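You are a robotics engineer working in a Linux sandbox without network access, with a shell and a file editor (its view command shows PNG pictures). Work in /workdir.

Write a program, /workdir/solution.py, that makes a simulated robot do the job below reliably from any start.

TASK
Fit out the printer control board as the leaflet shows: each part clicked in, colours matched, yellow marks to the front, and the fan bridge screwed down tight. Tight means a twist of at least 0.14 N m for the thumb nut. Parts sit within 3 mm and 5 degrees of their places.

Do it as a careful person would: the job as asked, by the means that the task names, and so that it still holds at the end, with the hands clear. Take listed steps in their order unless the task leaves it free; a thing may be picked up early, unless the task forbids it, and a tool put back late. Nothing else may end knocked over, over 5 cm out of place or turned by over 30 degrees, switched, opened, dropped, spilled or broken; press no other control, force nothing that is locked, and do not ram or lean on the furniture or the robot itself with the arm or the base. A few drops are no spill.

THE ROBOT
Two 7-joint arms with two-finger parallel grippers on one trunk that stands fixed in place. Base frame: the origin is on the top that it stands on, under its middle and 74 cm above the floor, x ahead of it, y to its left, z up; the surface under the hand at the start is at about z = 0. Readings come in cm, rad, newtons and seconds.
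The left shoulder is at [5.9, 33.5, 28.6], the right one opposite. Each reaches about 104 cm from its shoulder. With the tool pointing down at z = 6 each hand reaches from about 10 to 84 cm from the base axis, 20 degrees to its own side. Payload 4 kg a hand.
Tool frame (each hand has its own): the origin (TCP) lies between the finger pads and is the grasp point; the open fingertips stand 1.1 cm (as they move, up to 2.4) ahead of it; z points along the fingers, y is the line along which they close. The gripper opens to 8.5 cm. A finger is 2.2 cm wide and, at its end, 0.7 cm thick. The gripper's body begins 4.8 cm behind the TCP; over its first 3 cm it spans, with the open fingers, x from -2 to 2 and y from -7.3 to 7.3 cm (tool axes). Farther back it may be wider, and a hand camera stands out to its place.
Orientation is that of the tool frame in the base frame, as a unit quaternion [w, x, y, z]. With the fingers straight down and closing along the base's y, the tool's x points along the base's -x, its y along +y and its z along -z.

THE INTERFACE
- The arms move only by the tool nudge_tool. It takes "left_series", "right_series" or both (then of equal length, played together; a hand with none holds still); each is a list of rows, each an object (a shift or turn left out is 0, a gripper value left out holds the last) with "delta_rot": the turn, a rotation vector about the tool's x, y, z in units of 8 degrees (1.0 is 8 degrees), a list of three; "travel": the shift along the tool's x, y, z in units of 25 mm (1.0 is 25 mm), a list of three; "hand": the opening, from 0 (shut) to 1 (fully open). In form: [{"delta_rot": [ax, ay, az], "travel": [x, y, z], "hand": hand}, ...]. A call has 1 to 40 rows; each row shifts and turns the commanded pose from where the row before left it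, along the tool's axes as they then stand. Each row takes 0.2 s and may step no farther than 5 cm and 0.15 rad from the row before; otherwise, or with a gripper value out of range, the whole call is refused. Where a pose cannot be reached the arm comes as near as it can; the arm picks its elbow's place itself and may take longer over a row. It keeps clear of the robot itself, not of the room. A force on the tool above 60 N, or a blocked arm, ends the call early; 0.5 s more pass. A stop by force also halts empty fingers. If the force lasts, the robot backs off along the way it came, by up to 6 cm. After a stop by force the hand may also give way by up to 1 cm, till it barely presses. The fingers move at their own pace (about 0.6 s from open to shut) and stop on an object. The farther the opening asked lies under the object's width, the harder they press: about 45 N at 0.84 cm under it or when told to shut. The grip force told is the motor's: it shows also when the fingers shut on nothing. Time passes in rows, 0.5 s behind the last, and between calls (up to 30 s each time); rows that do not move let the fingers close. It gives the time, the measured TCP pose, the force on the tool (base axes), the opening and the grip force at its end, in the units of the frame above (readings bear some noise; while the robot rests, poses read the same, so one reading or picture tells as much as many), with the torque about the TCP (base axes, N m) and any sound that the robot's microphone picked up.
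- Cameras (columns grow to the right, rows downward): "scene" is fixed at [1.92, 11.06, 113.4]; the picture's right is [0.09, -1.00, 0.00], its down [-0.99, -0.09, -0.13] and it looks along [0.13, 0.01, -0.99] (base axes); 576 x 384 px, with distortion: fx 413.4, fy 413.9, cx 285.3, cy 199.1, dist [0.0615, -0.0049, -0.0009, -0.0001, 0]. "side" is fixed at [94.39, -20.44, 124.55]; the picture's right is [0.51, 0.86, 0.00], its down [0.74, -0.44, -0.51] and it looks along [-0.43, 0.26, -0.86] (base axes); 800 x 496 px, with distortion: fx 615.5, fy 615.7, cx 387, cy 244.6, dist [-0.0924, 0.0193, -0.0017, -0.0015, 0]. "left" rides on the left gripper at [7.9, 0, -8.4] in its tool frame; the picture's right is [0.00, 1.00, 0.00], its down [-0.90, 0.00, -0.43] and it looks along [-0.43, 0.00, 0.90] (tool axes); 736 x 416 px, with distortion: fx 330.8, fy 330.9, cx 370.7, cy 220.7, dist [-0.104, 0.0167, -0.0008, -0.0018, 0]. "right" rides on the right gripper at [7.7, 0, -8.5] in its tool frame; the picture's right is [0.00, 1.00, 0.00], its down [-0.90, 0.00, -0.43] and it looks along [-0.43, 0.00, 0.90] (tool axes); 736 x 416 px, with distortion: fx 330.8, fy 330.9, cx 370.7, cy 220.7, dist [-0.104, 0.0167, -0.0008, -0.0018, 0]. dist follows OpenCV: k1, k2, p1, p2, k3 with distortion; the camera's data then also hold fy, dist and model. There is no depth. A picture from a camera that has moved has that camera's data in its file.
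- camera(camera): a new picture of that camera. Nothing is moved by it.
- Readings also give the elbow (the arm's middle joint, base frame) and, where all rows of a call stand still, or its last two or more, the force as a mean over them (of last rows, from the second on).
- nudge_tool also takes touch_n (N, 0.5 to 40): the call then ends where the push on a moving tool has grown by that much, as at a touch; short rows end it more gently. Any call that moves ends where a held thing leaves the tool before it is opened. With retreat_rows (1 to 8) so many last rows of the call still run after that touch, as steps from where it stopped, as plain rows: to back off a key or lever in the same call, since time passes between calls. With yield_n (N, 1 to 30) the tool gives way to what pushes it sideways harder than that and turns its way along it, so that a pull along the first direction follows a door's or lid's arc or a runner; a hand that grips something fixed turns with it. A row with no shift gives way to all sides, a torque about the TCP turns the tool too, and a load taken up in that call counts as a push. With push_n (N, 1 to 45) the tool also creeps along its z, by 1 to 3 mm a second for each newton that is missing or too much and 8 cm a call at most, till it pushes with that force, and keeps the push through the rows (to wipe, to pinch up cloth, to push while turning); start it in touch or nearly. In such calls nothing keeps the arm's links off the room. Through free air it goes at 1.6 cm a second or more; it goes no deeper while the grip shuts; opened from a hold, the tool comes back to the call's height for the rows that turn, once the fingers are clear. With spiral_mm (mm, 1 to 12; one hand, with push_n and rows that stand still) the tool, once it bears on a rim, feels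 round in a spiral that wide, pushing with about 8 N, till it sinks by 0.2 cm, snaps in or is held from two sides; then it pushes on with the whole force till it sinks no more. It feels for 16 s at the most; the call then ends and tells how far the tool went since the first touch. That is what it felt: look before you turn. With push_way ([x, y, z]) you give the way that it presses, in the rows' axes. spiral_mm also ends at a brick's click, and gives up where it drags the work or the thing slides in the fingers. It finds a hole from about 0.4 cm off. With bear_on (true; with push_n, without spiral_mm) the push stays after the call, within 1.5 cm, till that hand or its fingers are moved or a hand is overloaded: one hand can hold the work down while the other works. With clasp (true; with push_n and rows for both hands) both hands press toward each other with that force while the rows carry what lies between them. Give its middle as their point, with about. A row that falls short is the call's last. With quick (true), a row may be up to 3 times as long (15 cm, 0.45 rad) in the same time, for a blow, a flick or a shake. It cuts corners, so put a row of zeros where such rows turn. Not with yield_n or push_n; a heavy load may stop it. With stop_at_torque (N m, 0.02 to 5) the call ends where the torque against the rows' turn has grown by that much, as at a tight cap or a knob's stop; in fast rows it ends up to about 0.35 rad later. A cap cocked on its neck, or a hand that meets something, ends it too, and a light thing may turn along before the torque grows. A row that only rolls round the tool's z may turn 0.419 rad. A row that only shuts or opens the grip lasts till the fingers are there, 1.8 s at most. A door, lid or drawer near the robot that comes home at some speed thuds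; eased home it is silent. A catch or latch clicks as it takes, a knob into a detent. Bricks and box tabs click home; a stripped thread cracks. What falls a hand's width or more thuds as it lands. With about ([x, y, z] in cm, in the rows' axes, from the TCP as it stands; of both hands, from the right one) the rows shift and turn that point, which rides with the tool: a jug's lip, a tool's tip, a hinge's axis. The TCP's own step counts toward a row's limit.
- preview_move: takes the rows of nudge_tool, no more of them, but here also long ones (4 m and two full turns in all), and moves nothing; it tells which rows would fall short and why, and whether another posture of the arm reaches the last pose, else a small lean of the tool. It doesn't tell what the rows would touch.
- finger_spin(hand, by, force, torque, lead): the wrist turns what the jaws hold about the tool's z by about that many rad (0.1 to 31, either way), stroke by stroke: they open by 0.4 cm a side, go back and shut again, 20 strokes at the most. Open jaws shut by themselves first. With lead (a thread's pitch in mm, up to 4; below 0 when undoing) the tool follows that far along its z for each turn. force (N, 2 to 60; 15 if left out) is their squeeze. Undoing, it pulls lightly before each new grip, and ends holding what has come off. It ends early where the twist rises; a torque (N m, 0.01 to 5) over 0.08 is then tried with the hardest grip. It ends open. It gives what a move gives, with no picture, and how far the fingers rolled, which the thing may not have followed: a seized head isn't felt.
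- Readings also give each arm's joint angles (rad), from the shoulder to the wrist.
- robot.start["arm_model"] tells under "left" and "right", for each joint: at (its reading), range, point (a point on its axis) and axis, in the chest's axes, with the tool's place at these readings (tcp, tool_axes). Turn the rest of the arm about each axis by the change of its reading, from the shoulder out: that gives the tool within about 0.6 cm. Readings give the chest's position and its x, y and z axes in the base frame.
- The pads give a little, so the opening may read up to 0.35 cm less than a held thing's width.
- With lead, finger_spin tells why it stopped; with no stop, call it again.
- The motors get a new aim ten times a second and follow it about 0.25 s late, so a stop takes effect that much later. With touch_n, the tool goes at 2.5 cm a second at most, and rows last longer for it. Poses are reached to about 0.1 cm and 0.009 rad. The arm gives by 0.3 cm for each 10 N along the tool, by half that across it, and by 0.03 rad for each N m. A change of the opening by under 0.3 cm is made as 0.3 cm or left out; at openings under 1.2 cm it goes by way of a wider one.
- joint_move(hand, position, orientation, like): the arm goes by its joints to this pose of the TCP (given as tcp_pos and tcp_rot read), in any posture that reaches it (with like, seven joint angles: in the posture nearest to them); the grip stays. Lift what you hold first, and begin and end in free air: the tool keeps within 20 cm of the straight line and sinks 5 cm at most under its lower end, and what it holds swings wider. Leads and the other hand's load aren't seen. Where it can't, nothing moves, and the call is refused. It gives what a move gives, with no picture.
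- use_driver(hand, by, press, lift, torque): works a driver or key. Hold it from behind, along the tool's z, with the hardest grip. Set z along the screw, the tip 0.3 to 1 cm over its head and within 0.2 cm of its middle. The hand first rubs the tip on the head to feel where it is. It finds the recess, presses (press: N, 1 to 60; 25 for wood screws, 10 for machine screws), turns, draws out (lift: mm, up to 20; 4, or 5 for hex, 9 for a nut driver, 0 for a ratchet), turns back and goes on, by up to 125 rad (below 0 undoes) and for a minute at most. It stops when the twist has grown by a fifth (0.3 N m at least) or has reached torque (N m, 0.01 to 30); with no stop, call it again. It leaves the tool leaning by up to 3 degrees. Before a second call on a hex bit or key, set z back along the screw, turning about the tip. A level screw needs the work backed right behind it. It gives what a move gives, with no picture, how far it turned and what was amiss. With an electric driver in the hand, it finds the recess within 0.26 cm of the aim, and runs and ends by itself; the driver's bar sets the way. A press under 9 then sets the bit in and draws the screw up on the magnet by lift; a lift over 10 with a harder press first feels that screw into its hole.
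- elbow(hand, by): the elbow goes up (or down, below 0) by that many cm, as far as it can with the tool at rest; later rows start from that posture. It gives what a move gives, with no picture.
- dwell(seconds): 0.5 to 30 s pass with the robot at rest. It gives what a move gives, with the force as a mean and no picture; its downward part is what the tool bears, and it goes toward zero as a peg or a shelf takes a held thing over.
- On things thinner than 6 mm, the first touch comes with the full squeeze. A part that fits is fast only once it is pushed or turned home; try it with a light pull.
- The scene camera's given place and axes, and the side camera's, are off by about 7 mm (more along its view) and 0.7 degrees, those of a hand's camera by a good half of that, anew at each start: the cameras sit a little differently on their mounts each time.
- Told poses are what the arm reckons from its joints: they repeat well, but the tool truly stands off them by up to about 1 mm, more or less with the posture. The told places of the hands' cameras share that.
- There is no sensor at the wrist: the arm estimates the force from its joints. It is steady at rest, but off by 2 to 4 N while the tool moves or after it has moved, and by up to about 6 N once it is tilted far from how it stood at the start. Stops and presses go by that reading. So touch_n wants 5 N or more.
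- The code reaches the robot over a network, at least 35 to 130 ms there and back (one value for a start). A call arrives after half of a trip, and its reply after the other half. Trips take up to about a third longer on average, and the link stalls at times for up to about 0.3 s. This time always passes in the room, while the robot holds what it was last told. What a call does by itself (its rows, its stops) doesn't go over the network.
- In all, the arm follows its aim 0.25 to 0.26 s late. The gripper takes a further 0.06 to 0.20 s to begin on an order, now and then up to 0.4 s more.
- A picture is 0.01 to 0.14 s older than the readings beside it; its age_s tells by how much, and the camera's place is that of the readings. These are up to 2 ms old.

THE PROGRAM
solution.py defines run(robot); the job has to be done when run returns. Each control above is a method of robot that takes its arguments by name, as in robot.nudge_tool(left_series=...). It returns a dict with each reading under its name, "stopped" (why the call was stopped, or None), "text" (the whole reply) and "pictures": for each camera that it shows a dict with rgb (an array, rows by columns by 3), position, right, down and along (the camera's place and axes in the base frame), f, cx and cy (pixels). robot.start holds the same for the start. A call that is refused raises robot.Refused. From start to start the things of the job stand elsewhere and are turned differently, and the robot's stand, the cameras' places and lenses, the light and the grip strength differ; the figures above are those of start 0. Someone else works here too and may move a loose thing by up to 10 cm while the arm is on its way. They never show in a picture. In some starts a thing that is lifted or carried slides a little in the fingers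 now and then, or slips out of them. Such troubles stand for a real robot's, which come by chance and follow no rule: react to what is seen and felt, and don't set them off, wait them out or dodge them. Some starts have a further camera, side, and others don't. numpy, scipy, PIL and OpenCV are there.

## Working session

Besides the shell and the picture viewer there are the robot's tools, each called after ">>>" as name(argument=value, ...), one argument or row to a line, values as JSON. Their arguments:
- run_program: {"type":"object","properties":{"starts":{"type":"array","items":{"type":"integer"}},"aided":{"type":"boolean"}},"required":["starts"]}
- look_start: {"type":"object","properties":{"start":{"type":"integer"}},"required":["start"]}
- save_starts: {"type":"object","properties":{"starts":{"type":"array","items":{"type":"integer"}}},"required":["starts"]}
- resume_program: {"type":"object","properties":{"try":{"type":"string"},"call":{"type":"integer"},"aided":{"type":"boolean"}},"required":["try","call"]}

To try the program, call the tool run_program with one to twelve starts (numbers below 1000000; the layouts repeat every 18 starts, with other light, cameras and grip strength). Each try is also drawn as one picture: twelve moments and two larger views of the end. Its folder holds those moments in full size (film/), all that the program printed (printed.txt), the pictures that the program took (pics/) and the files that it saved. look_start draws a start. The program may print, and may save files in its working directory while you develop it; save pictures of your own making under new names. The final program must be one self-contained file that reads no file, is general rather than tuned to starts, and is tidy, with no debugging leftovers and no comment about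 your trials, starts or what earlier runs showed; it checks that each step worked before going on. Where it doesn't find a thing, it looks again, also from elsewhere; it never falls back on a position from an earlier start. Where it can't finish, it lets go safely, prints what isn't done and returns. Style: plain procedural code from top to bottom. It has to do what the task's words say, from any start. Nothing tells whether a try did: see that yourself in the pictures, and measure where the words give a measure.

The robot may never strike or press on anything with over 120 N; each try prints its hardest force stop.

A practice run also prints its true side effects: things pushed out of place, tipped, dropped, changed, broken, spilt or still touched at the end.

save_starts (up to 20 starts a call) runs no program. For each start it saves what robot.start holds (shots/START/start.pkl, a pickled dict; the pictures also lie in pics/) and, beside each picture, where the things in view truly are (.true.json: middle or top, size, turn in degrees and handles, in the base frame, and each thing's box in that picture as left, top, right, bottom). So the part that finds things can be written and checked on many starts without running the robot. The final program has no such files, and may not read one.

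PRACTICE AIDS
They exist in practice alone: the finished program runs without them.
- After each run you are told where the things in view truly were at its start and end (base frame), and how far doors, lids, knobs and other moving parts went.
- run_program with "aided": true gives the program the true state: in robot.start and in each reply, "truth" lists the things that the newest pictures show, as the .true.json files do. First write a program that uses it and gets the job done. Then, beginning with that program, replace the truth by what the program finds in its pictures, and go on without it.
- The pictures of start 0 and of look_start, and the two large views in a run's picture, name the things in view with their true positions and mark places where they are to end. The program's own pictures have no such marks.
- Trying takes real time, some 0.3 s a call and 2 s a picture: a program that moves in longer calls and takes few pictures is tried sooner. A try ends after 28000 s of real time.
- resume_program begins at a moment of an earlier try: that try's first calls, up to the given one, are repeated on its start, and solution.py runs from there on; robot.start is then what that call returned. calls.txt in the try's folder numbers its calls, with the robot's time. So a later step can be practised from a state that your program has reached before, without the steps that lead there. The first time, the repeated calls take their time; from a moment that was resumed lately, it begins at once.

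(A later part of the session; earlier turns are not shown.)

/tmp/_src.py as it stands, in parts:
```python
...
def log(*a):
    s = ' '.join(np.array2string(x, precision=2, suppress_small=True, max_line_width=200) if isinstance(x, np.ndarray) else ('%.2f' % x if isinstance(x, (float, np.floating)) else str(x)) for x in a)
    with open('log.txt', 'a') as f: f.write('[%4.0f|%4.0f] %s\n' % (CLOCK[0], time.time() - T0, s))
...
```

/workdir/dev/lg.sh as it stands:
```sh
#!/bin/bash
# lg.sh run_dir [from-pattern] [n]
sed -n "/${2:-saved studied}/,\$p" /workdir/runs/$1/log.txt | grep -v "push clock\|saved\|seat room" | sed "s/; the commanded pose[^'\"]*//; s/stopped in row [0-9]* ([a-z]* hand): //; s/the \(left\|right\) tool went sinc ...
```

```bash
cd /workdir/dev; sed -i 's/grep -v "push clock\\|saved\\|seat room"/grep -v "push clock\\|saved\\|seat room\\|reply {.stops so far"/' lg.sh; W=210 ./lg.sh 026_start147 "==== red fuse" 34; echo ...; W=210 ./lg.sh 026_start147 "==== blue fuse" 26; echo ...;  W=210 ./lg.sh 026_start147 "==== right spacer" 75
```

```text
[ 657] ==== red fuse
[ 668] looked right 2 [ 21.23 -12.74 0.21] tilt 86.68 colours 3.53 edges 0.70
[ 668] pick plan left value 4.05 hold 0.28 bite 0.25 direct 0.00 pass 2.09 w 1.85 2.95 lean 0.00 jaw [1. 0. 0.] way [ 0. -1. -0.06] 8
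[ 684] before grip [0.07 0.13 0. ] 4.37 0.74
[ 692] grip left 1.83 for 1.85
[ 694] in hand [-0.01 0. 0. ] [-0.03 0. 0.03] colours 3.32 edges 0.26 [4.41 3.66]
[ 694] hand-over plan bite [0.43 0.43 0.49] w [0.51 0.51 1.91] [4.92 4.92 4.19] 25 [44.01 22.76 6.36] tip z [0. 0. 0.85] jaw [ 0. -1. 0.]
[ 710] offered [-0.09 -0.08 -0.01] [-0.16 -0.8 0.03] colours 1.55 edges 0.74 [3.36 2.66]
[ 719] grip right 0.52 for 0.51
[ 723] in hand [-0.03 -0.02 0. ] [ 0.01 -0.15 -0.05] colours 0.90 edges 0.90 [2.95 2.33]
[ 727] board seen [ 0.14 0.02 -0. ] [ 0. -0. 0.04] 0.48
[ 732] SLIPPED Slipped()
[ 732] search red fuse [35.93 1.21 0. ]
[ 734] reply {'stopped': 'the held thing left the tool'}
[ 844] search red fuse [35.93 1.21 0. ]
[ 853] candidate red fuse 2.05 [36.96 -4. 1.6 ] 
[ 853] candidate red fuse 1.85 [36.83 1.14 1.81] spare
[ 853] candidate red fuse 1.70 [34.38 3.37 1.63] spare
[ 860] looked right 2 [37.08 -4.15 0.86] tilt 30.80 colours 1.01 edges 0.85
[ 860] NO PICK
[ 886] looked right 2 [36.94 -4.06 1.16] tilt 45.20 colours 1.58 edges 0.88
[ 886] NO PICK
[ 914] looked right 2 [37.55 -3.91 1.42] tilt 92.89 colours 1.10 edges 0.93
[ 914] NO PICK
[ 937] looked right 2 [36.93 -3.97 1.51] tilt 89.91 colours 1.24 edges 0.92
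[ 937] NO PICK
[ 937] shove plan 7 [(2.8, 'left', [0.5, 1.1], True), (2.8, 'right', [0.5, 1.1], True)]
[ 964] push 6 {} sank 0.31 [-0.6 1. 6.3]
[ 966] shoved to [37.35 -2.96 1.51] True
[ 976] looked right 2 [37.46 -3.95 1.18] tilt 74.39 colours 0.96 edges 0.80
[ 976] NO PICK
[1000] looked right 2 [37.62 -3.62 1.16] tilt 76.02 colours 1.04 edges 0.82
[1000] NO PICK
[1024] looked right 2 [36.9 -3.95 1.43] tilt 88.87 colours 1.23 edges 0.93
...
[1634] ==== blue fuse
[1661] looked right 2 [ 22.77 -16.15 0.21] tilt 86.68 colours 3.62 edges 0.97
[1661] pick plan left value 3.32 hold 0.58 bite 0.37 direct 0.00 pass -0.00 w 1.91 3.01 lean 0.00 jaw [1. 0. 0.] way [ 0. 1. -0.06] 8
[1672] before grip [ 0.11 0.1 -0. ] 3.27 0.48
[1680] grip left 1.88 for 1.91
[1682] in hand [-0.03 -0. 0. ] [ 0.05 0.05 -0.07] colours 3.25 edges 0.47 [4.65 4.06]
[1682] hand-over plan bite [] w [] [] 0
[1691] set down [ 28.95 -20.29 0.24]
[1701] looked right 2 [ 28.89 -20.43 0.21] tilt 86.68 colours 3.57 edges 0.93
[1701] pick plan right value 2.84 hold 0.28 bite 0.37 direct 0.00 pass 0.00 w 1.91 3.01 lean 42.00 jaw [1. 0. 0.] way [ 0. -0.7 -0.71] 8
[1710] before grip [ 0.06 -0.1 -0. ] 4.37 0.99
[1717] grip right 1.88 for 1.91
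[1719] in hand [0.09 0. 0. ] [ 0.01 0.13 -0.01] colours 3.79 edges 0.97 [5.94 5.27]
[1719] hand-over plan bite [] w [] [] 0
[1728] set down [ 29.05 -19.93 1.03]
[1736] looked right 2 [ 29.01 -19.89 0.21] tilt 86.68 colours 3.50 edges 0.90
[1736] pick plan right value 3.33 hold 0.28 bite 0.37 direct 0.00 pass 0.00 w 1.91 3.01 lean 42.00 jaw [-1. -0. 0.] way [ 0. -0.7 -0.71] 8
[1742] before grip [ 0.03 -0.06 0. ] 1.91 0.90
[1747] grip right 1.88 for 1.91
[1750] in hand [-0.08 0. -0. ] [-0.03 -0.2 0.05] colours 1.39 edges 0.93 [3.48 2.68]
[1750] hand-over plan bite [] w [] [] 0
[1760] set down [44.05 22.07 0.94]
[1777] looked left 2 [43.97 22.3 0.21] tilt 86.68 colours 3.69 edges 0.93
[1777] pick plan left value 3.82 hold 0.28 bite 0.37 direct 0.00 pass 0.00 w 1.91 3.01 lean 42.00 jaw [1. 0. 0.] way [ 0. -0.7 -0.71] 8
[1784] before grip [-0.01 -0.02 -0. ] 4.35 0.99
[1789] grip left 1.88 for 1.91
...
[2457] ==== right spacer
[2469] no route left True [ 1.38 -3.33]
[2469] no route left True [ 1.38 -0.67]
[2469] no route left True [ 1.38 -3.88]
[2469] looked left 1 [-6.27 -6.13 4.33] tilt 58.11 colours 3.41 edges 0.00
[2469] search right spacer [-5.43 -4.55 2.25]
[2477] no route left True [ 3.09 -0.13]
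[2479] candidate right spacer 4.08 [-3.94 -5.97 3.2 ] 
[2483] no route left True [ 3.15 -2.52]
[2484] looked left 2 [-4.34 -7.36 4.73] tilt 43.95 colours 2.97 edges 0.00
[2484] search right spacer [-3.94 -5.97 3.2 ]
[2488] no route left True [ 2.97 -3.36]
[2490] candidate right spacer 3.66 [-8.12 -7.52 1.06] 
[2493] no route left True [ 1.97 -4.44]
[2495] looked left 2 [-8.02 -9.18 3.49] tilt 133.11 colours 3.33 edges 0.00
[2495] search right spacer [-8.12 -7.52 1.06]
[2498] no route left True [ 1.37 -4.75]
[2538] candidate right spacer 3.21 [ 31.83 -41.1 2.29] 
[2545] looked right 2 [ 31.76 -41.17 2.29] tilt 179.47 colours 2.25 edges 0.87
[2545] pick plan right value 9.76 hold 1.11 bite 2.05 direct 4.99 pass 2.36 w 1.30 2.40 lean 0.53 jaw [-0. -1. 0.] way [0. 0. 1.] 8
[2557] before grip [ 0.03 0. -0. ] 1.88 0.98
[2565] grip right 1.28 for 1.30
[2567] in hand [-0.03 -0. 0. ] [ 0.03 0.01 -0. ] colours 1.90 edges 0.88 [3.91 3.02]
[2570] board seen [ 0.1 -0. 0.02] [-0. 0. -0.02] 0.66
[2576] reply {'stopped': "the force on the tool changed by as much as was asked's line, as far along as the tool got"}
[2577] touch at [ 0.02 0. -0.06]
[2577] sunk to [-0. 0.02 -0.06] of 4.75
[2581] in place [ 0.02 0.04 -0. ] colours 1.32 edges 0.44 True
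[2581] ==== fan bridge
[2586] looked right 2 [ 48.92 -39.32 1.06] tilt 1.53 colours 2.88 edges 0.81
[2586] pick plan right value 9.28 hold 1.37 bite 0.85 direct 5.00 pass 0.00 w 4.00 5.10 lean 1.53 jaw [0. 1. 0.] way [-0. -0. -1.] 8
[2594] before grip [-0.03 0.03 -0. ] 2.89 0.91
[2600] grip right 4.00 for 4.00
[2602] in hand [ 0.05 -0. -0. ] [-0.15 -0.06 0.21] colours 3.20 edges 0.86 [5.19 4.48]
[2606] board seen [ 0. -0.03 0. ] [-0. -0. -0.05] 0.47
[2612] reply {'stopped': "the force on the tool changed by as much as was asked's line, as far along as the tool got"}
[2613] touch at [ 0.08 0.01 -0. ]
[2613] sunk to [-0.01 0.08 -0. ] of 1.35
[2616] in place [-0. 0.04 -0.01] colours 2.75 edges 0.80 True
[2616] ==== left thumb nut
[2620] looked right 2 [24.85 -7.59 0.66] tilt 0.65 colours 3.16 edges 0.32
[2620] pick plan right value 5.10 hold 0.83 bite 0.91 direct 4.99 pass 0.00 w 2.15 3.25 lean 0.65 jaw [-0.71 0.71 0. ] way [-0. -0. -1.] 8
[2628] before grip [ 0.05 0.03 -0. ] 3.23 0.23
[2633] grip right 2.15 for 2.15
[2635] in hand [ 0. 0. -0.] [ 0.01 -0.01 -0. ] colours 2.56 edges 0.27 [3.67 2.99]
[2635] hand-over plan bite [] w [] [] 0
[2642] set down [ 38.08 -26.02 0.66]
[2649] looked right 2 [ 38.04 -26.02 0.66] tilt 0.65 colours 3.08 edges 0.35
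[2649] pick plan right value 5.10 hold 0.80 bite 0.90 direct 4.97 pass 0.00 w 2.15 3.25 lean 0.39 jaw [0. 1. 0.] way [-0.01 0. -1. ] 8
[2655] before grip [ 0.03 0.07 -0. ] 3.11 0.28
[2663] grip right 2.15 for 2.15
[2665] in hand [-0.04 0. -0. ] [ 0.01 -0.06 0. ] colours 3.01 edges 0.45 [4.38 3.69]
[2665] hand-over plan bite [] w [] [] 0
[2671] set down [ 38.04 -25.93 0.63]
[2678] looked right 2 [ 37.99 -25.93 0.66] tilt 0.65 colours 3.11 edges 0.30
[2678] pick plan right value 5.19 hold 0.80 bite 0.91 direct 4.99 pass 0.00 w 2.15 3.25 lean 0.65 jaw [0. 1. 0.] way [-0. -0. -1.] 8
[2684] before grip [-0.01 0.04 -0. ] 3.25 0.27
[2689] grip right 2.15 for 2.15
[2692] in hand [-0.04 0. -0. ] [ 0. -0.09 -0. ] colours 2.98 edges 0.44 [4.34 3.52]
[2692] hand-over plan bite [] w [] [] 0
[2697] set down [ 37.97 -26.02 0.66]
[2704] looked right 2 [ 37.93 -25.98 0.66] tilt 0.65 colours 3.05 edges 0.31
[2704] pick plan right value 5.58 hold 0.80 bite 0.91 direct 4.98 pass 0.00 w 2.15 3.25 lean 0.61 jaw [0. 1. 0.] way [-0. 0. -1.] 8
[2710] before grip [ 0.01 0.01 -0. ] 3.24 0.28
[2717] grip right 2.15 for 2.15
[2720] in hand [-0.01 0. -0. ] [-0.01 -0.01 0. ] colours 3.06 edges 0.47 [4.46 3.6 ]
[2720] hand-over plan bite [] w [] [] 0
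[2725] reply {'stopped': "the force on the tool changed by as much as was asked's line, as far along as the tool got"}
[2726] set down [ 37.99 -25.96 0.67]
[2735] looked right 2 [ 37.89 -25.88 0.66] tilt 0.65 colours 3.05 edges 0.25
[2735] pick plan right value 5.89 hold 0.80 bite 0.91 direct 4.99 pass 0.00 w 2.15 3.25 lean 0.65 jaw [-1. -0. 0.] way [ 0. 0. -1.] 8
[2740] before grip [ 0.02 -0.02 -0. ] 3.24 0.51
[2747] grip right 2.12 for 2.15
[2749] in hand [ 0.03 -0. -0. ] [-0.02 0.03 -0. ] colours 3.03 edges 0.70 [4.78 4. ]
[2749] hand-over plan bite [] w [] [] 0
```

```bash
cd /workdir/dev; W=210 ./lg.sh 026_start146 "==== blue stepper" 62; W=210 ./lg.sh 026_start151 "==== blue stepper" 34
```

```text
[ 276] ==== blue stepper driver
[ 282] no route right True [ 4. -1.97]
[ 284] looked right 2 [21.3 25.83 0.71] tilt 103.09 colours 2.56 edges 0.92
[ 284] pick plan right value 5.84 hold 0.55 bite 1.39 direct 0.00 pass 2.66 w 2.04 3.14 lean 13.00 jaw [-0. -1. -0.] way [-1. 0. 0.] 8
[ 299] before grip [-0.01 -0.05 -0. ] 2.14 0.86
[ 304] grip right 2.04 for 2.04
[ 306] in hand [-0.07 -0. -0. ] [-0.01 0.14 0.02] colours 1.94 edges 0.47 [3.35 2.56]
[ 306] hand-over plan bite [0.79 0.79 0.79] w [1.2 0.92 0.92] [6.13 5.57 5.57] 25 [32. 35.36 5.71] tip z [0. 0.25 0.89] jaw [ 0. -1. 0.]
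[ 326] offered [ 0.12 -0.02 0.06] [-0.16 0.28 0.39] colours 2.21 edges 0.71 [3.97 3.26 2.09 1.79 2.67]
[ 337] grip left 1.20 for 1.20
[ 340] in hand [-0.05 -0. -0. ] [ 0.01 0.18 -0.01] colours 1.36 edges 0.97 [3.51 2.8 ]
[ 349] board seen [ 0.06 -0.02 0.03] [-0. -0. 0.04] 0.70
[ 354] push 8 {} sank 0.33 [-1.6 0.1 7. ]
[ 354] gauge -0.01 at [1. 1.2 0.6]
[ 360] push 7 {} sank 0.31 [-0.7 0.8 7.8]
[ 363] reply {'stopped': 'it sank and bears again, or is held from two sides', 'went': [-0.15, -0.1, -0.61]}
[ 364] push 13 {'spiral_mm': 2.5} sank 0.60 [ 0.5 -0.5 2.4]
[ 366] push 13 {} sank 0.00 [-1.4 0.9 11.6]
[ 368] push 19 {} sank 0.01 [-2.9 1.9 18.4]
[ 368] sunk to [ 0.14 -0.08 -0.02] of 0.60 clicks 0
[ 375] reply {'stopped': "the force on the tool changed by as much as was asked's line, as far along as the tool got"}
[ 377] push 20 {} sank 0.02 [-4.4 2.5 19.8]
[ 378] push 30 {} sank 0.00 [-6.3 3.8 29.1]
[ 380] push 40 {} sank 0.01 [-8.8 5.6 40.3]
[ 380] pressed [ 0.09 -0.01 -0.01] [-8.8 5.6 40.3] 0
[ 388] looked left 2 [39.07 11.56 3.1 ] tilt 1.05 colours 2.18 edges 0.65
[ 388] pick plan left value 9.68 hold 1.03 bite 1.09 direct 5.00 pass 0.00 w 1.20 2.30 lean 1.05 jaw [ 0. -1. 0.] way [ 0. 0. -1.] 8
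[ 403] before grip [ 0. 0.16 -0. ] 1.74 0.70
[ 408] grip left 1.20 for 1.20
[ 411] in hand [ 0.02 -0. -0. ] [ 0.03 0.06 -0.04] colours 1.19 edges 0.89 [3.22 2.25]
[ 413] board seen [ 0.08 -0.03 0.03] [-0. -0. 0.1] 0.69
[ 418] push 8 {} sank 0.31 [-1.9 1. 9.3]
[ 418] gauge -0.11 at [1. 1.2 0.6]
[ 424] push 7 {} sank 0.34 [-1.9 0. 7.8]
[ 427] reply {'stopped': 'it sank and bears again, or is held from two sides', 'went': [-0.18, -0.08, -0.62]}
[ 428] push 13 {'spiral_mm': 2.5} sank 0.60 [-0.7 -0.8 0.9]
[ 430] push 13 {} sank 0.00 [-3.1 1. 12.5]
[ 432] push 19 {} sank 0.00 [-4.3 1.7 17.2]
[ 432] sunk to [ 0.13 -0.14 -0.02] of 0.60 clicks 0
[ 441] push 20 {} sank 0.01 [-3.4 3.6 18.7]
[ 443] push 30 {} sank 0.01 [-5.9 5.4 30.1]
[ 444] push 40 {} sank 0.01 [-7.9 6.9 39.5]
[ 444] pressed [-0.01 0.03 -0.01] [-7.9 6.9 39.5] 0
[ 453] looked left 2 [38.94 11.54 3.06] tilt 0.75 colours 2.02 edges 0.41
[ 453] pick plan left value 9.99 hold 1.14 bite 1.03 direct 4.99 pass 0.00 w 0.92 2.02 lean 0.75 jaw [1. 0. 0.] way [-0. -0. -1.] 8
[ 469] before grip [ 0.03 -0.06 0. ] 1.38 0.22
[ 474] grip left 0.92 for 0.92
[ 476] in hand [0.18 0. 0. ] [-0.01 -0.03 0.01] colours 1.25 edges 0.31 [2.42 1.3 ]
[ 479] board seen [ 0.12 -0.03 0.01] [ 0. -0. 0.06] 0.55
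[ 484] push 8 {} sank 0.13 [-1.2 0.4 9.2]
[ 484] gauge -0.27 at [1. 1.2 0.6]
[ 490] push 7 {} sank 0.64 [0.2 0.8 2.2]
[ 491] push 13 {} sank 0.26 [-2.3 2.9 14. ]
[ 493] push 19 {} sank 0.00 [-3.2 3.5 18.5]
[ 493] sunk to [0.21 0.03 0.01] of 0.60 clicks 0
[ 500] reply {'stopped': "the force on the tool changed by as much as was asked's line, as far along as the tool got"}
[ 502] push 20 {} sank 0.01 [-4.9 2.8 19.4]
[ 504] push 30 {} sank 0.01 [-7.3 4.3 30.7]
[ 505] push 40 {} sank 0.01 [-9.2 5.6 39.7]
[ 505] pressed [-0.01 -0.05 -0.01] [-9.2 5.6 39.7] 0
[ 512] looked left 2 [39.29 11.63 3.13] tilt 0.69 colours 2.08 edges 0.63
[ 512] pick plan left value 10.04 hold 1.03 bite 1.09 direct 5.00 pass 0.00 w 1.20 2.30 lean 0.69 jaw [0. 1. 0.] way [-0. -0. -1.] 8
[ 271] ==== blue stepper driver
[ 276] looked left 2 [40.69 35.51 0.71] tilt 103.09 colours 2.34 edges 0.83
[ 276] pick plan left value 6.51 hold 0.54 bite 1.45 direct 0.00 pass 2.55 w 2.04 3.14 lean 0.00 jaw [-0. -1. -0.] way [-0.97 0. 0.23] 6
[ 284] before grip [-0.01 0.06 0. ] 1.88 0.72
[ 289] grip left 2.04 for 2.04
[ 291] in hand [-0.13 -0.02 -0. ] [-0.05 0.21 0.08] colours 1.70 edges 0.49 [3.13 2.69]
[ 291] hand-over plan bite [0.85 0.85 0.85] w [1.2 0.92 0.92] [6.16 5.62 5.62] 25 [31.07 23.44 6.54] tip z [0. 0.25 0.83] jaw [ 0. -1. 0.]
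[ 304] offered [ 0.21 -0.07 0.11] [0.21 0.37 1.91] colours 2.27 edges 0.83 [4.21 3.48 2. 1.94 2.15]
[ 312] grip right 1.23 for 1.20
[ 316] in hand [0.05 0. 0. ] [-0.03 0.18 0.05] colours 1.67 edges 0.88 [3.69 2.7 ]
[ 323] board seen [-0.01 -0.01 0.02] [-0. -0. 0.06] 0.72
[ 328] push 8 {} sank 0.27 [ 0.5 -1.6 7.4]
[ 328] gauge -0.12 at [1. 1.2 0.6]
[ 334] push 7 {} sank 0.29 [-0.8 -1.4 8. ]
[ 350] reply {'went': [0.0, 0.21, -0.39]}
[ 350] push 13 {'spiral_mm': 2.5} sank 0.39 [-3. 2.3 6.6]
[ 352] push 13 {} sank 0.00 [-4.7 1.4 12.6]
[ 353] push 19 {} sank 0.01 [-6.2 0. 18.7]
[ 353] sunk to [-0.22 0.01 0.2 ] of 0.60 clicks 0
[ 362] push 20 {} sank 0.04 [-4.7 -3.6 19.9]
[ 364] push 30 {} sank 0.05 [-7.9 -5.3 29.6]
[ 365] push 40 {} sank 0.02 [-9.8 -7.2 35.5]
[ 365] pressed [-0.08 0.03 -0.19] [-9.8 -7.2 35.5] 0
[ 371] looked right 2 [39.03 3.71 2.75] tilt 0.00 colours 2.07 edges 0.56
[ 371] pick plan right value 9.50 hold 1.03 bite 1.09 direct 5.00 pass 0.00 w 1.20 2.30 lean 0.00 jaw [ 0. -1. 0.] way [ 0. 0. -1.] 8
[ 386] before grip [ 0.03 0.01 -0. ] 2.42 0.67
[ 393] grip right 1.20 for 1.20
[ 395] in hand [0.12 0. 0. ] [ 0.02 0.12 -0.02] colours 1.57 edges 0.76 [3.41 2.8 ]
[ 397] board seen [-0.01 -0.01 0.01] [-0. -0. 0.05] 0.72
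[ 402] push 8 {} sank 0.57 [-0.1 0.6 7. ]
[ 402] gauge 0.21 at [1. 1.2 0.6]
[ 410] push 7 {} sank 0.71 [-1. 0. 2.6]
[ 412] push 13 {} sank 0.03 [-3.1 -2.3 12.6]
[ 413] push 19 {} sank 0.01 [-4.4 -3.4 18.9]
```

```bash
cd /workdir/runs; head -c 1500 026_start145/calls.txt; echo; awk '$0 ~ /at 1[45][0-9]/' 026_start145/calls.txt | head -5 | cut -c1-300; ls 026_start145 | head -20; for d in 01[4-9]_* 026_*; do grep -B7 "SLIPPED" $d/log.txt | grep -v "stops so far'" | awk -v d=$d '/====/{next} /^--/{next} {last2=last1; last1=cur; cur=$0} /SLIPPED/{print d, substr(last2,1,90), "|", substr(last1,12,100)}'; done | sed 's/  */ /g' | cut -c1-230
```

```text
1 1.4 s preview_move
2 3.0 s nudge_tool
3 3.3 s preview_move
4 9.1 s nudge_tool
5 9.2 s camera
6 9.6 s preview_move
7 11.8 s nudge_tool
8 11.9 s camera
9 12.2 s preview_move
10 17.6 s nudge_tool
11 17.8 s camera
12 18.1 s preview_move
13 20.4 s nudge_tool
14 20.6 s camera
15 20.9 s preview_move
16 22.7 s nudge_tool
17 22.8 s camera
18 23.1 s preview_move
19 24.9 s nudge_tool
20 25.0 s camera
21 25.4 s preview_move
22 27.6 s nudge_tool
23 27.7 s camera
24 28.0 s preview_move
25 33.8 s nudge_tool
26 33.9 s camera
27 34.2 s preview_move
28 36.7 s nudge_tool
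29 36.8 s camera
30 37.1 s preview_move
31 38.9 s nudge_tool
32 39.0 s camera
33 47.7 s preview_move
34 56.3 s nudge_tool
35 58.5 s nudge_tool
36 58.6 s camera
37 59.0 s preview_move
38 62.0 s nudge_tool
39 62.1 s camera
40 62.5 s preview_move
41 68.5 s nudge_tool
42 68.6 s camera
43 69.3 s preview_move
44 72.9 s nudge_tool
45 73.1 s preview_move
46 79.2 s nudge_tool
47 79.3 s camera
48 79.6 s preview_move
49 82.6 s nudge_tool
50 82.7 s camera
51 83.1 s preview_move
52 88.3 s nudge_tool
53 88.4 s camera
54 118.5 s preview_move
55 120.3 s nudge_tool
56 120.6 s preview_move
57 125.0 s nudge_tool
58 125.1 s camera
59 125.5 s preview_move
60 126.9 s nudge_tool
61 127.0 s camera
62 134.9 s nudge_tool
63 135.3 s preview_move
64 137.0 s nudge_tool
65 137.1 s preview_move
66 137.2 s camera
67 138.9 s nudge_tool
68 141.1 s nudge_tool
69 142.1 s nudge_tool
70 144.3 s nudge_tool
71 144.4 s camera
72 147.1 s preview_move
73 154.3 s nudge
after_0.pkl
after_1.pkl
after_10.pkl
after_11.pkl
after_12.pkl
after_13.pkl
after_14.pkl
after_2.pkl
after_3.pkl
after_4.pkl
after_5.pkl
after_6.pkl
after_7.pkl
after_8.pkl
after_9.pkl
calls.txt
dump.pkl
film
film.png
log.txt
014_start90 [ 878|1374] grip right 4.39 for 4.40 | reply {'stopped': 'stopped in row 7 (right hand): the held thing left the tool; the commanded po
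014_start91 [1448|2417] seat room 0.40 4 | reply {'stopped': 'stopped in row 7 (right hand): the held thing left the tool; the commanded po
014_start91 [1756|2874] hand-over plan 3 [1.02 0.97 1.36] [1.51 1.51 1.4 ] [4.34 3.74 3.74] 75 [26. | reply {'stopped': 'stopped in row 35 (right hand): the held thing left the tool; the commanded p
014_start91 [1908|3077] seat room 0.40 4 | reply {'stopped': 'stopped in row 9 (right hand): the held thing left the tool; the commanded po
014_start92 [ 442| 838] seat room 0.40 4 | reply {'stopped': 'stopped in row 16 (right hand): the held thing left the tool; the commanded p
014_start92 [1586|2457] grip left 2.09 for 2.15 | reply {'stopped': 'stopped in row 5 (left hand): the held thing left the tool; the commanded pos
014_start92 [2210|3315] grip right 2.16 for 2.15 | reply {'stopped': 'stopped in row 6 (right hand): the held thing left the tool; the commanded po
014_start94 [ 440| 747] hand-over plan 3 [0.92 0.92 0.91] [1.2 1.2 0.92] [4.35 3.75 3.73] 75 [35. | reply {'stopped': 'stopped in row 14 (right hand): the held thing left the tool; the commanded p
014_start95 [ 153| 394] seat room 0.40 4 | reply {'stopped': 'stopped in row 6 (right hand): the held thing left the tool; the commanded po
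014_start96 [ 133| 365] grip left 2.05 for 2.04 | reply {'stopped': 'stopped in row 6 (left hand): the held thing left the tool; the commanded pos
018_start102 [ 408|1258] hand-over plan bite [] w [] [] 0 | reply {'stopped': 'stopped in row 3 (right hand): the held thing left the tool; the commanded po
018_start102 [2808|5256] in hand [-0. 0.02 -0.03] [ 0.11 0.23 -0.15] colours 3.32 edges 0.93 [5. | reply {'stopped': 'stopped in row 30 (right hand): the held thing left the tool; the commanded p
018_start104 [3864|7448] in hand [-0.11 -0.01 -0. ] [ 0.01 -0.02 -0.03] colours 1.18 edges 0.82 [3. | reply {'stopped': 'stopped in row 1 (right hand): the held thing left the tool; the commanded po
018_start105 [1323|2972] grip left 1.20 for 1.20 | reply {'stopped': 'stopped in row 6 (left hand): the held thing left the tool; the commanded pos
018_start105 [1354|3034] grip right 1.20 for 1.20 | reply {'stopped': 'stopped in row 7 (right hand): the held thing left the tool; the commanded po
018_start105 [3200|6000] grip right 2.16 for 2.15 | reply {'stopped': 'stopped in row 8 (right hand): the held thing left the tool; the commanded po
018_start105 [3228|6053] in hand [ 0.1 0.02 -0.01] [ 0.04 -0.25 -0. ] colours 1.89 edges 0.62 [3. | reply {'stopped': 'stopped in row 15 (right hand): the held thing left the tool; the commanded p
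018_start109 [ 339|1169] grip right 1.20 for 1.20 | reply {'stopped': 'stopped in row 7 (right hand): the held thing left the tool; the commanded po
018_start109 [3276|6564] hand-over plan bite [] w [] [] 0 | reply {'stopped': 'stopped in row 9 (right hand): the held thing left the tool; the commanded po
018_start111 [2967|5695] hand-over plan bite [0.43 0.43 0.49] w [0.51 0.51 1.91] [4.92 4.92 4.18] 25 | reply {'stopped': 'stopped in row 14 (left hand): the held thing left the tool; the commanded po
018_start114 [ 498|1487] grip right 1.20 for 1.20 | reply {'stopped': 'stopped in row 7 (right hand): the held thing left the tool; the commanded po
018_start114 [1498|3355] gauge 0.01 at [8.2 1.1 0.6] | reply {'stopped': 'stopped in row 7 (right hand): the held thing left the tool; the commanded po
018_start114 [1756|3790] hand-over plan bite [0.43 0.43 0.55] w [0.51 0.51 1.91] [5.16 5.16 4.44] 25 | reply {'stopped': 'stopped in row 3 (left hand): the held thing left the tool; the commanded pos
019_start120 [ 952|1624] board seen [-0.03 -0.03 -0.02] [ 0. -0. -0.06] 0.71 | reply {'stopped': 'stopped in row 4 (right hand): the held thing left the tool; the commanded po
019_start120 [1591|2460] grip right 2.15 for 2.15 | reply {'stopped': 'stopped in row 5 (right hand): the held thing left the tool; the commanded po
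019_start121 [ 400| 812] hand-over plan bite [] w [] [] 0 | reply {'stopped': 'stopped in row 18 (left hand): the held thing left the tool; the commanded po
019_start121 [ 533|1023] hand-over plan bite [0.79 0.79 0.79] w [1.2 0.92 0.92] [6.11 5.56 5.56] 25 | reply {'stopped': 'stopped in row 7 (left hand): the held thing left the tool; the commanded pos
019_start121 [ 707|1289] board seen [ 0.01 -0.03 0.01] [0. 0. 0.04] 0.61 | reply {'stopped': 'stopped in row 4 (right hand): the held thing left the tool; the commanded po
019_start121 [2088|2985] grip left 2.15 for 2.15 | reply {'stopped': 'stopped in row 7 (left hand): the held thing left the tool; the commanded pos
019_start122 [ 718|1294] grip left 0.53 for 0.51 | in hand [-0.03 -0.03 0. ] [ 0.01 -0.17 -0.09] colours 1.16 edges 0.50 [2.61 1.91]
019_start122 [1492|2395] grip right 4.39 for 4.40 | in hand [ 0.03 -0.02 -0. ] [0.08 0.21 0.05] colours 3.27 edges 0.88 [5.29 4.55]
019_start123 [1739|2756] sunk to [-0.13 0.06 0.29] of 0.95 | reply {'stopped': 'stopped in row 7 (right hand): the held thing left the tool; the commanded po
019_start124 [1196|1934] in hand [-0.02 0. -0. ] [ 0.05 -0.19 0.04] colours 2.92 edges 0.85 [4. | reply {'stopped': 'stopped in row 5 (right hand): the held thing left the tool; the commanded po
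019_start132 [ 563|1043] in hand [0.15 0.01 0.01] [ 0.15 0.22 -0.11] colours 2.60 edges 0.66 [4.29 | reply {'stopped': 'stopped in row 30 (left hand): the held thing left the tool; the commanded po
019_start132 [ 693|1247] sunk to [ 0.02 -0.07 0.37] of 0.62 clicks 0 | reply {'stopped': 'stopped in row 4 (right hand): the held thing left the tool; the commanded po
019_start132 [ 739|1334] hand-over plan bite [0.91 0.91 0.25] w [4.45 4.45 1.8 ] [4.34 4.34 3.81] 9 | reply {'stopped': 'stopped in row 9 (left hand): the held thing left the tool; the commanded pos
019_start132 [1009|1719] grip left 1.84 for 1.85 | reply {'stopped': 'stopped in row 7 (left hand): the held thing left the tool; the commanded pos
026_start144 [ 499|1405] board seen [0.02 0.01 0.02] [ 0. -0. 0.] 0.67 | reply {'stopped': 'stopped in row 5 (right hand): the held thing left the tool; the commanded po
026_start145 [ 144| 746] hand-over plan bite [0.79 0.67 0.67] w [1.2 0.92 0.92] [5.84 5.39 5.39] 25 | reply {'stopped': 'stopped in row 33 (right hand): the held thing left the tool; the commanded p
026_start145 [ 788|1807] hand-over plan bite [0.79 0.79 0.79] w [1.2 0.92 0.92] [6.08 5.53 5.53] 25 | reply {'stopped': 'stopped in row 9 (left hand): the held thing left the tool; the commanded pos
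026_start145 [1483|2991] grip right 1.99 for 1.99 | in hand [0.02 0.01 0.01] [ 0.02 -0.08 -0.02] colours 2.54 edges 0.87 [4.54 3.81]
026_start147 [ 723|1694] in hand [-0.03 -0.02 0. ] [ 0.01 -0.15 -0.05] colours 0.90 edges 0.90 [2. | board seen [ 0.14 0.02 -0. ] [ 0. -0. 0.04] 0.48
026_start147 [2910|5088] grip right 2.03 for 2.15 | reply {'stopped': 'stopped in row 7 (right hand): the held thing left the tool; the commanded po
```

```bash
cd /workdir/dev; cat > slips.py <<'EOF'
import glob,re,numpy as np
def vec(l): return np.array([float(x) for x in re.findall(r'-?\d+\.?\d*',re.findall(r'\[([^\]]*)\]',l)[1])])
for d in sorted(glob.glob('/workdir/runs/01[489]_*')+glob.glob('/workdir/runs/026_*')):
    L=[l for l in open(d+'/log.txt').read().splitlines() if 'stops so far' not in l or 'stopped' in l]
    for i,l in enumerate(L):
        if 'SLIPPED' in l:
            prev=[x for x in L[max(0,i-4):i] if 'reply' not in x][-1]
            rep=[x for x in L[i-1:i] if 'reply' in x]
            row=re.search(r'row (\d+)',rep[0]).group(1) if rep and 'row' in rep[0] else '-'
            s=[x for x in L[i:i+3] if ' search ' in x]
            if not s: continue
            p=vec(s[0]); name=s[0].split('search ')[1].split('[')[0]
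            found=None
            for x in L[i+1:]:
                if '====' in x or 'GAVE' in x: break
                if 'looked' in x: found=x
                if '  grip ' in x: break
            else: pass
            q=vec(found) if found and '  grip ' in x else None
            print(d[-12:],name[:14].ljust(14),prev[12:].split()[0].ljust(10),'row',row,'thud' if rep and 'thud' in rep[0] else '    ',p[:2].round(0), 'LOST' if q is None else '%5.1f z %.1f'%(np.linalg.norm((q-p)[:2]),q[2]))
EOF
python3 slips.py
```

```text
/014_start90 fan bridge     grip       row 7      [ 52. -20.]   0.1 z 1.1
/014_start91 blue fuse      seat       row 7 thud [ 40. -26.] LOST
/014_start91 orange termina hand-over  row 35 thud [51. 25.]  11.0 z 0.8
/014_start91 orange termina seat       row 9      [29.  8.]   8.5 z 0.7
/014_start92 relay          seat       row 16 thud [47. -4.]   6.3 z 1.1
/014_start92 left thumb nut grip       row 5      [39. 23.] LOST
/014_start92 right thumb nu grip       row 6      [39.  5.] LOST
/014_start94 white stepper  hand-over  row 14      [30. 31.] LOST
/014_start95 purple stepper seat       row 6 thud [35. 21.]  18.7 z 0.7
/014_start96 purple stepper grip       row 6      [15. 17.]   2.0 z 0.7
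018_start102 purple stepper hand-over  row 3      [ 42. -11.]   3.7 z 1.3
018_start102 fan bridge     in         row 30      [34. 19.]   0.2 z 5.7
018_start104 blue fuse      in         row 1      [ 38. -32.]  11.0 z 0.2
018_start105 red stepper dr grip       row 6      [36. 17.]   0.7 z 0.7
018_start105 red stepper dr grip       row 7      [37. 18.] LOST
018_start105 left thumb nut grip       row 8      [ 41. -55.]   0.2 z 0.7
018_start105 left thumb nut in         row 15 thud [40.  2.]   6.5 z 0.8
018_start109 purple stepper grip       row 7      [38.  9.]   3.8 z 0.7
018_start109 left thumb nut hand-over  row 9 thud [32.  1.]   1.6 z 0.7
018_start111 blue fuse      hand-over  row 14      [ 38. -29.]  25.8 z 0.5
018_start114 purple stepper grip       row 7      [23.  3.]   1.8 z 0.7
018_start114 white stepper  gauge      row 7      [40.  8.]   0.4 z 3.1
018_start114 red fuse       hand-over  row 3      [22.  4.]   6.2 z 0.2
019_start120 orange termina board      row 4      [27. 13.]   2.3 z 3.2
019_start120 right thumb nu grip       row 5      [55. -7.]   0.2 z 0.7
019_start121 blue stepper d hand-over  row 18      [52. -9.]   3.2 z 0.8
019_start121 white stepper  hand-over  row 7 thud [48. 55.]  11.3 z 0.7
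019_start121 relay          board      row 4      [24. 14.]   2.4 z 4.0
019_start121 right thumb nu grip       row 7      [  3. -16.]   1.8 z 1.1
019_start122 red fuse       in         row 4      [35. 32.]  11.1 z 0.2
019_start122 fan bridge     in         row 7      [35.  8.] LOST
019_start123 right thumb nu sunk       row 7      [ 39. -15.] LOST
019_start124 fan bridge     in         row 5      [44.  7.]   3.8 z 1.9
019_start132 processor modu in         row 30      [37. 12.]   7.3 z 2.5
019_start132 processor modu sunk       row 4      [23. 12.]   7.7 z 0.6
019_start132 processor modu hand-over  row 9 thud [43. -8.]  11.6 z 0.9
019_start132 blue fuse      grip       row 7      [ 29. -28.]   1.5 z 0.2
026_start144 relay          board      row 5      [34.  9.]   1.7 z 2.6
026_start145 purple stepper hand-over  row 33 thud [55. -9.] LOST
026_start145 red stepper dr hand-over  row 9 thud [47. 62.] LOST
026_start145 relay          in         row 18 thud [34.  7.]   3.2 z 1.1
026_start147 red fuse       board      row -      [36.  1.]   5.5 z 1.2
026_start147 left thumb nut grip       row 7      [ 38. -26.]   1.6 z 1.1
```

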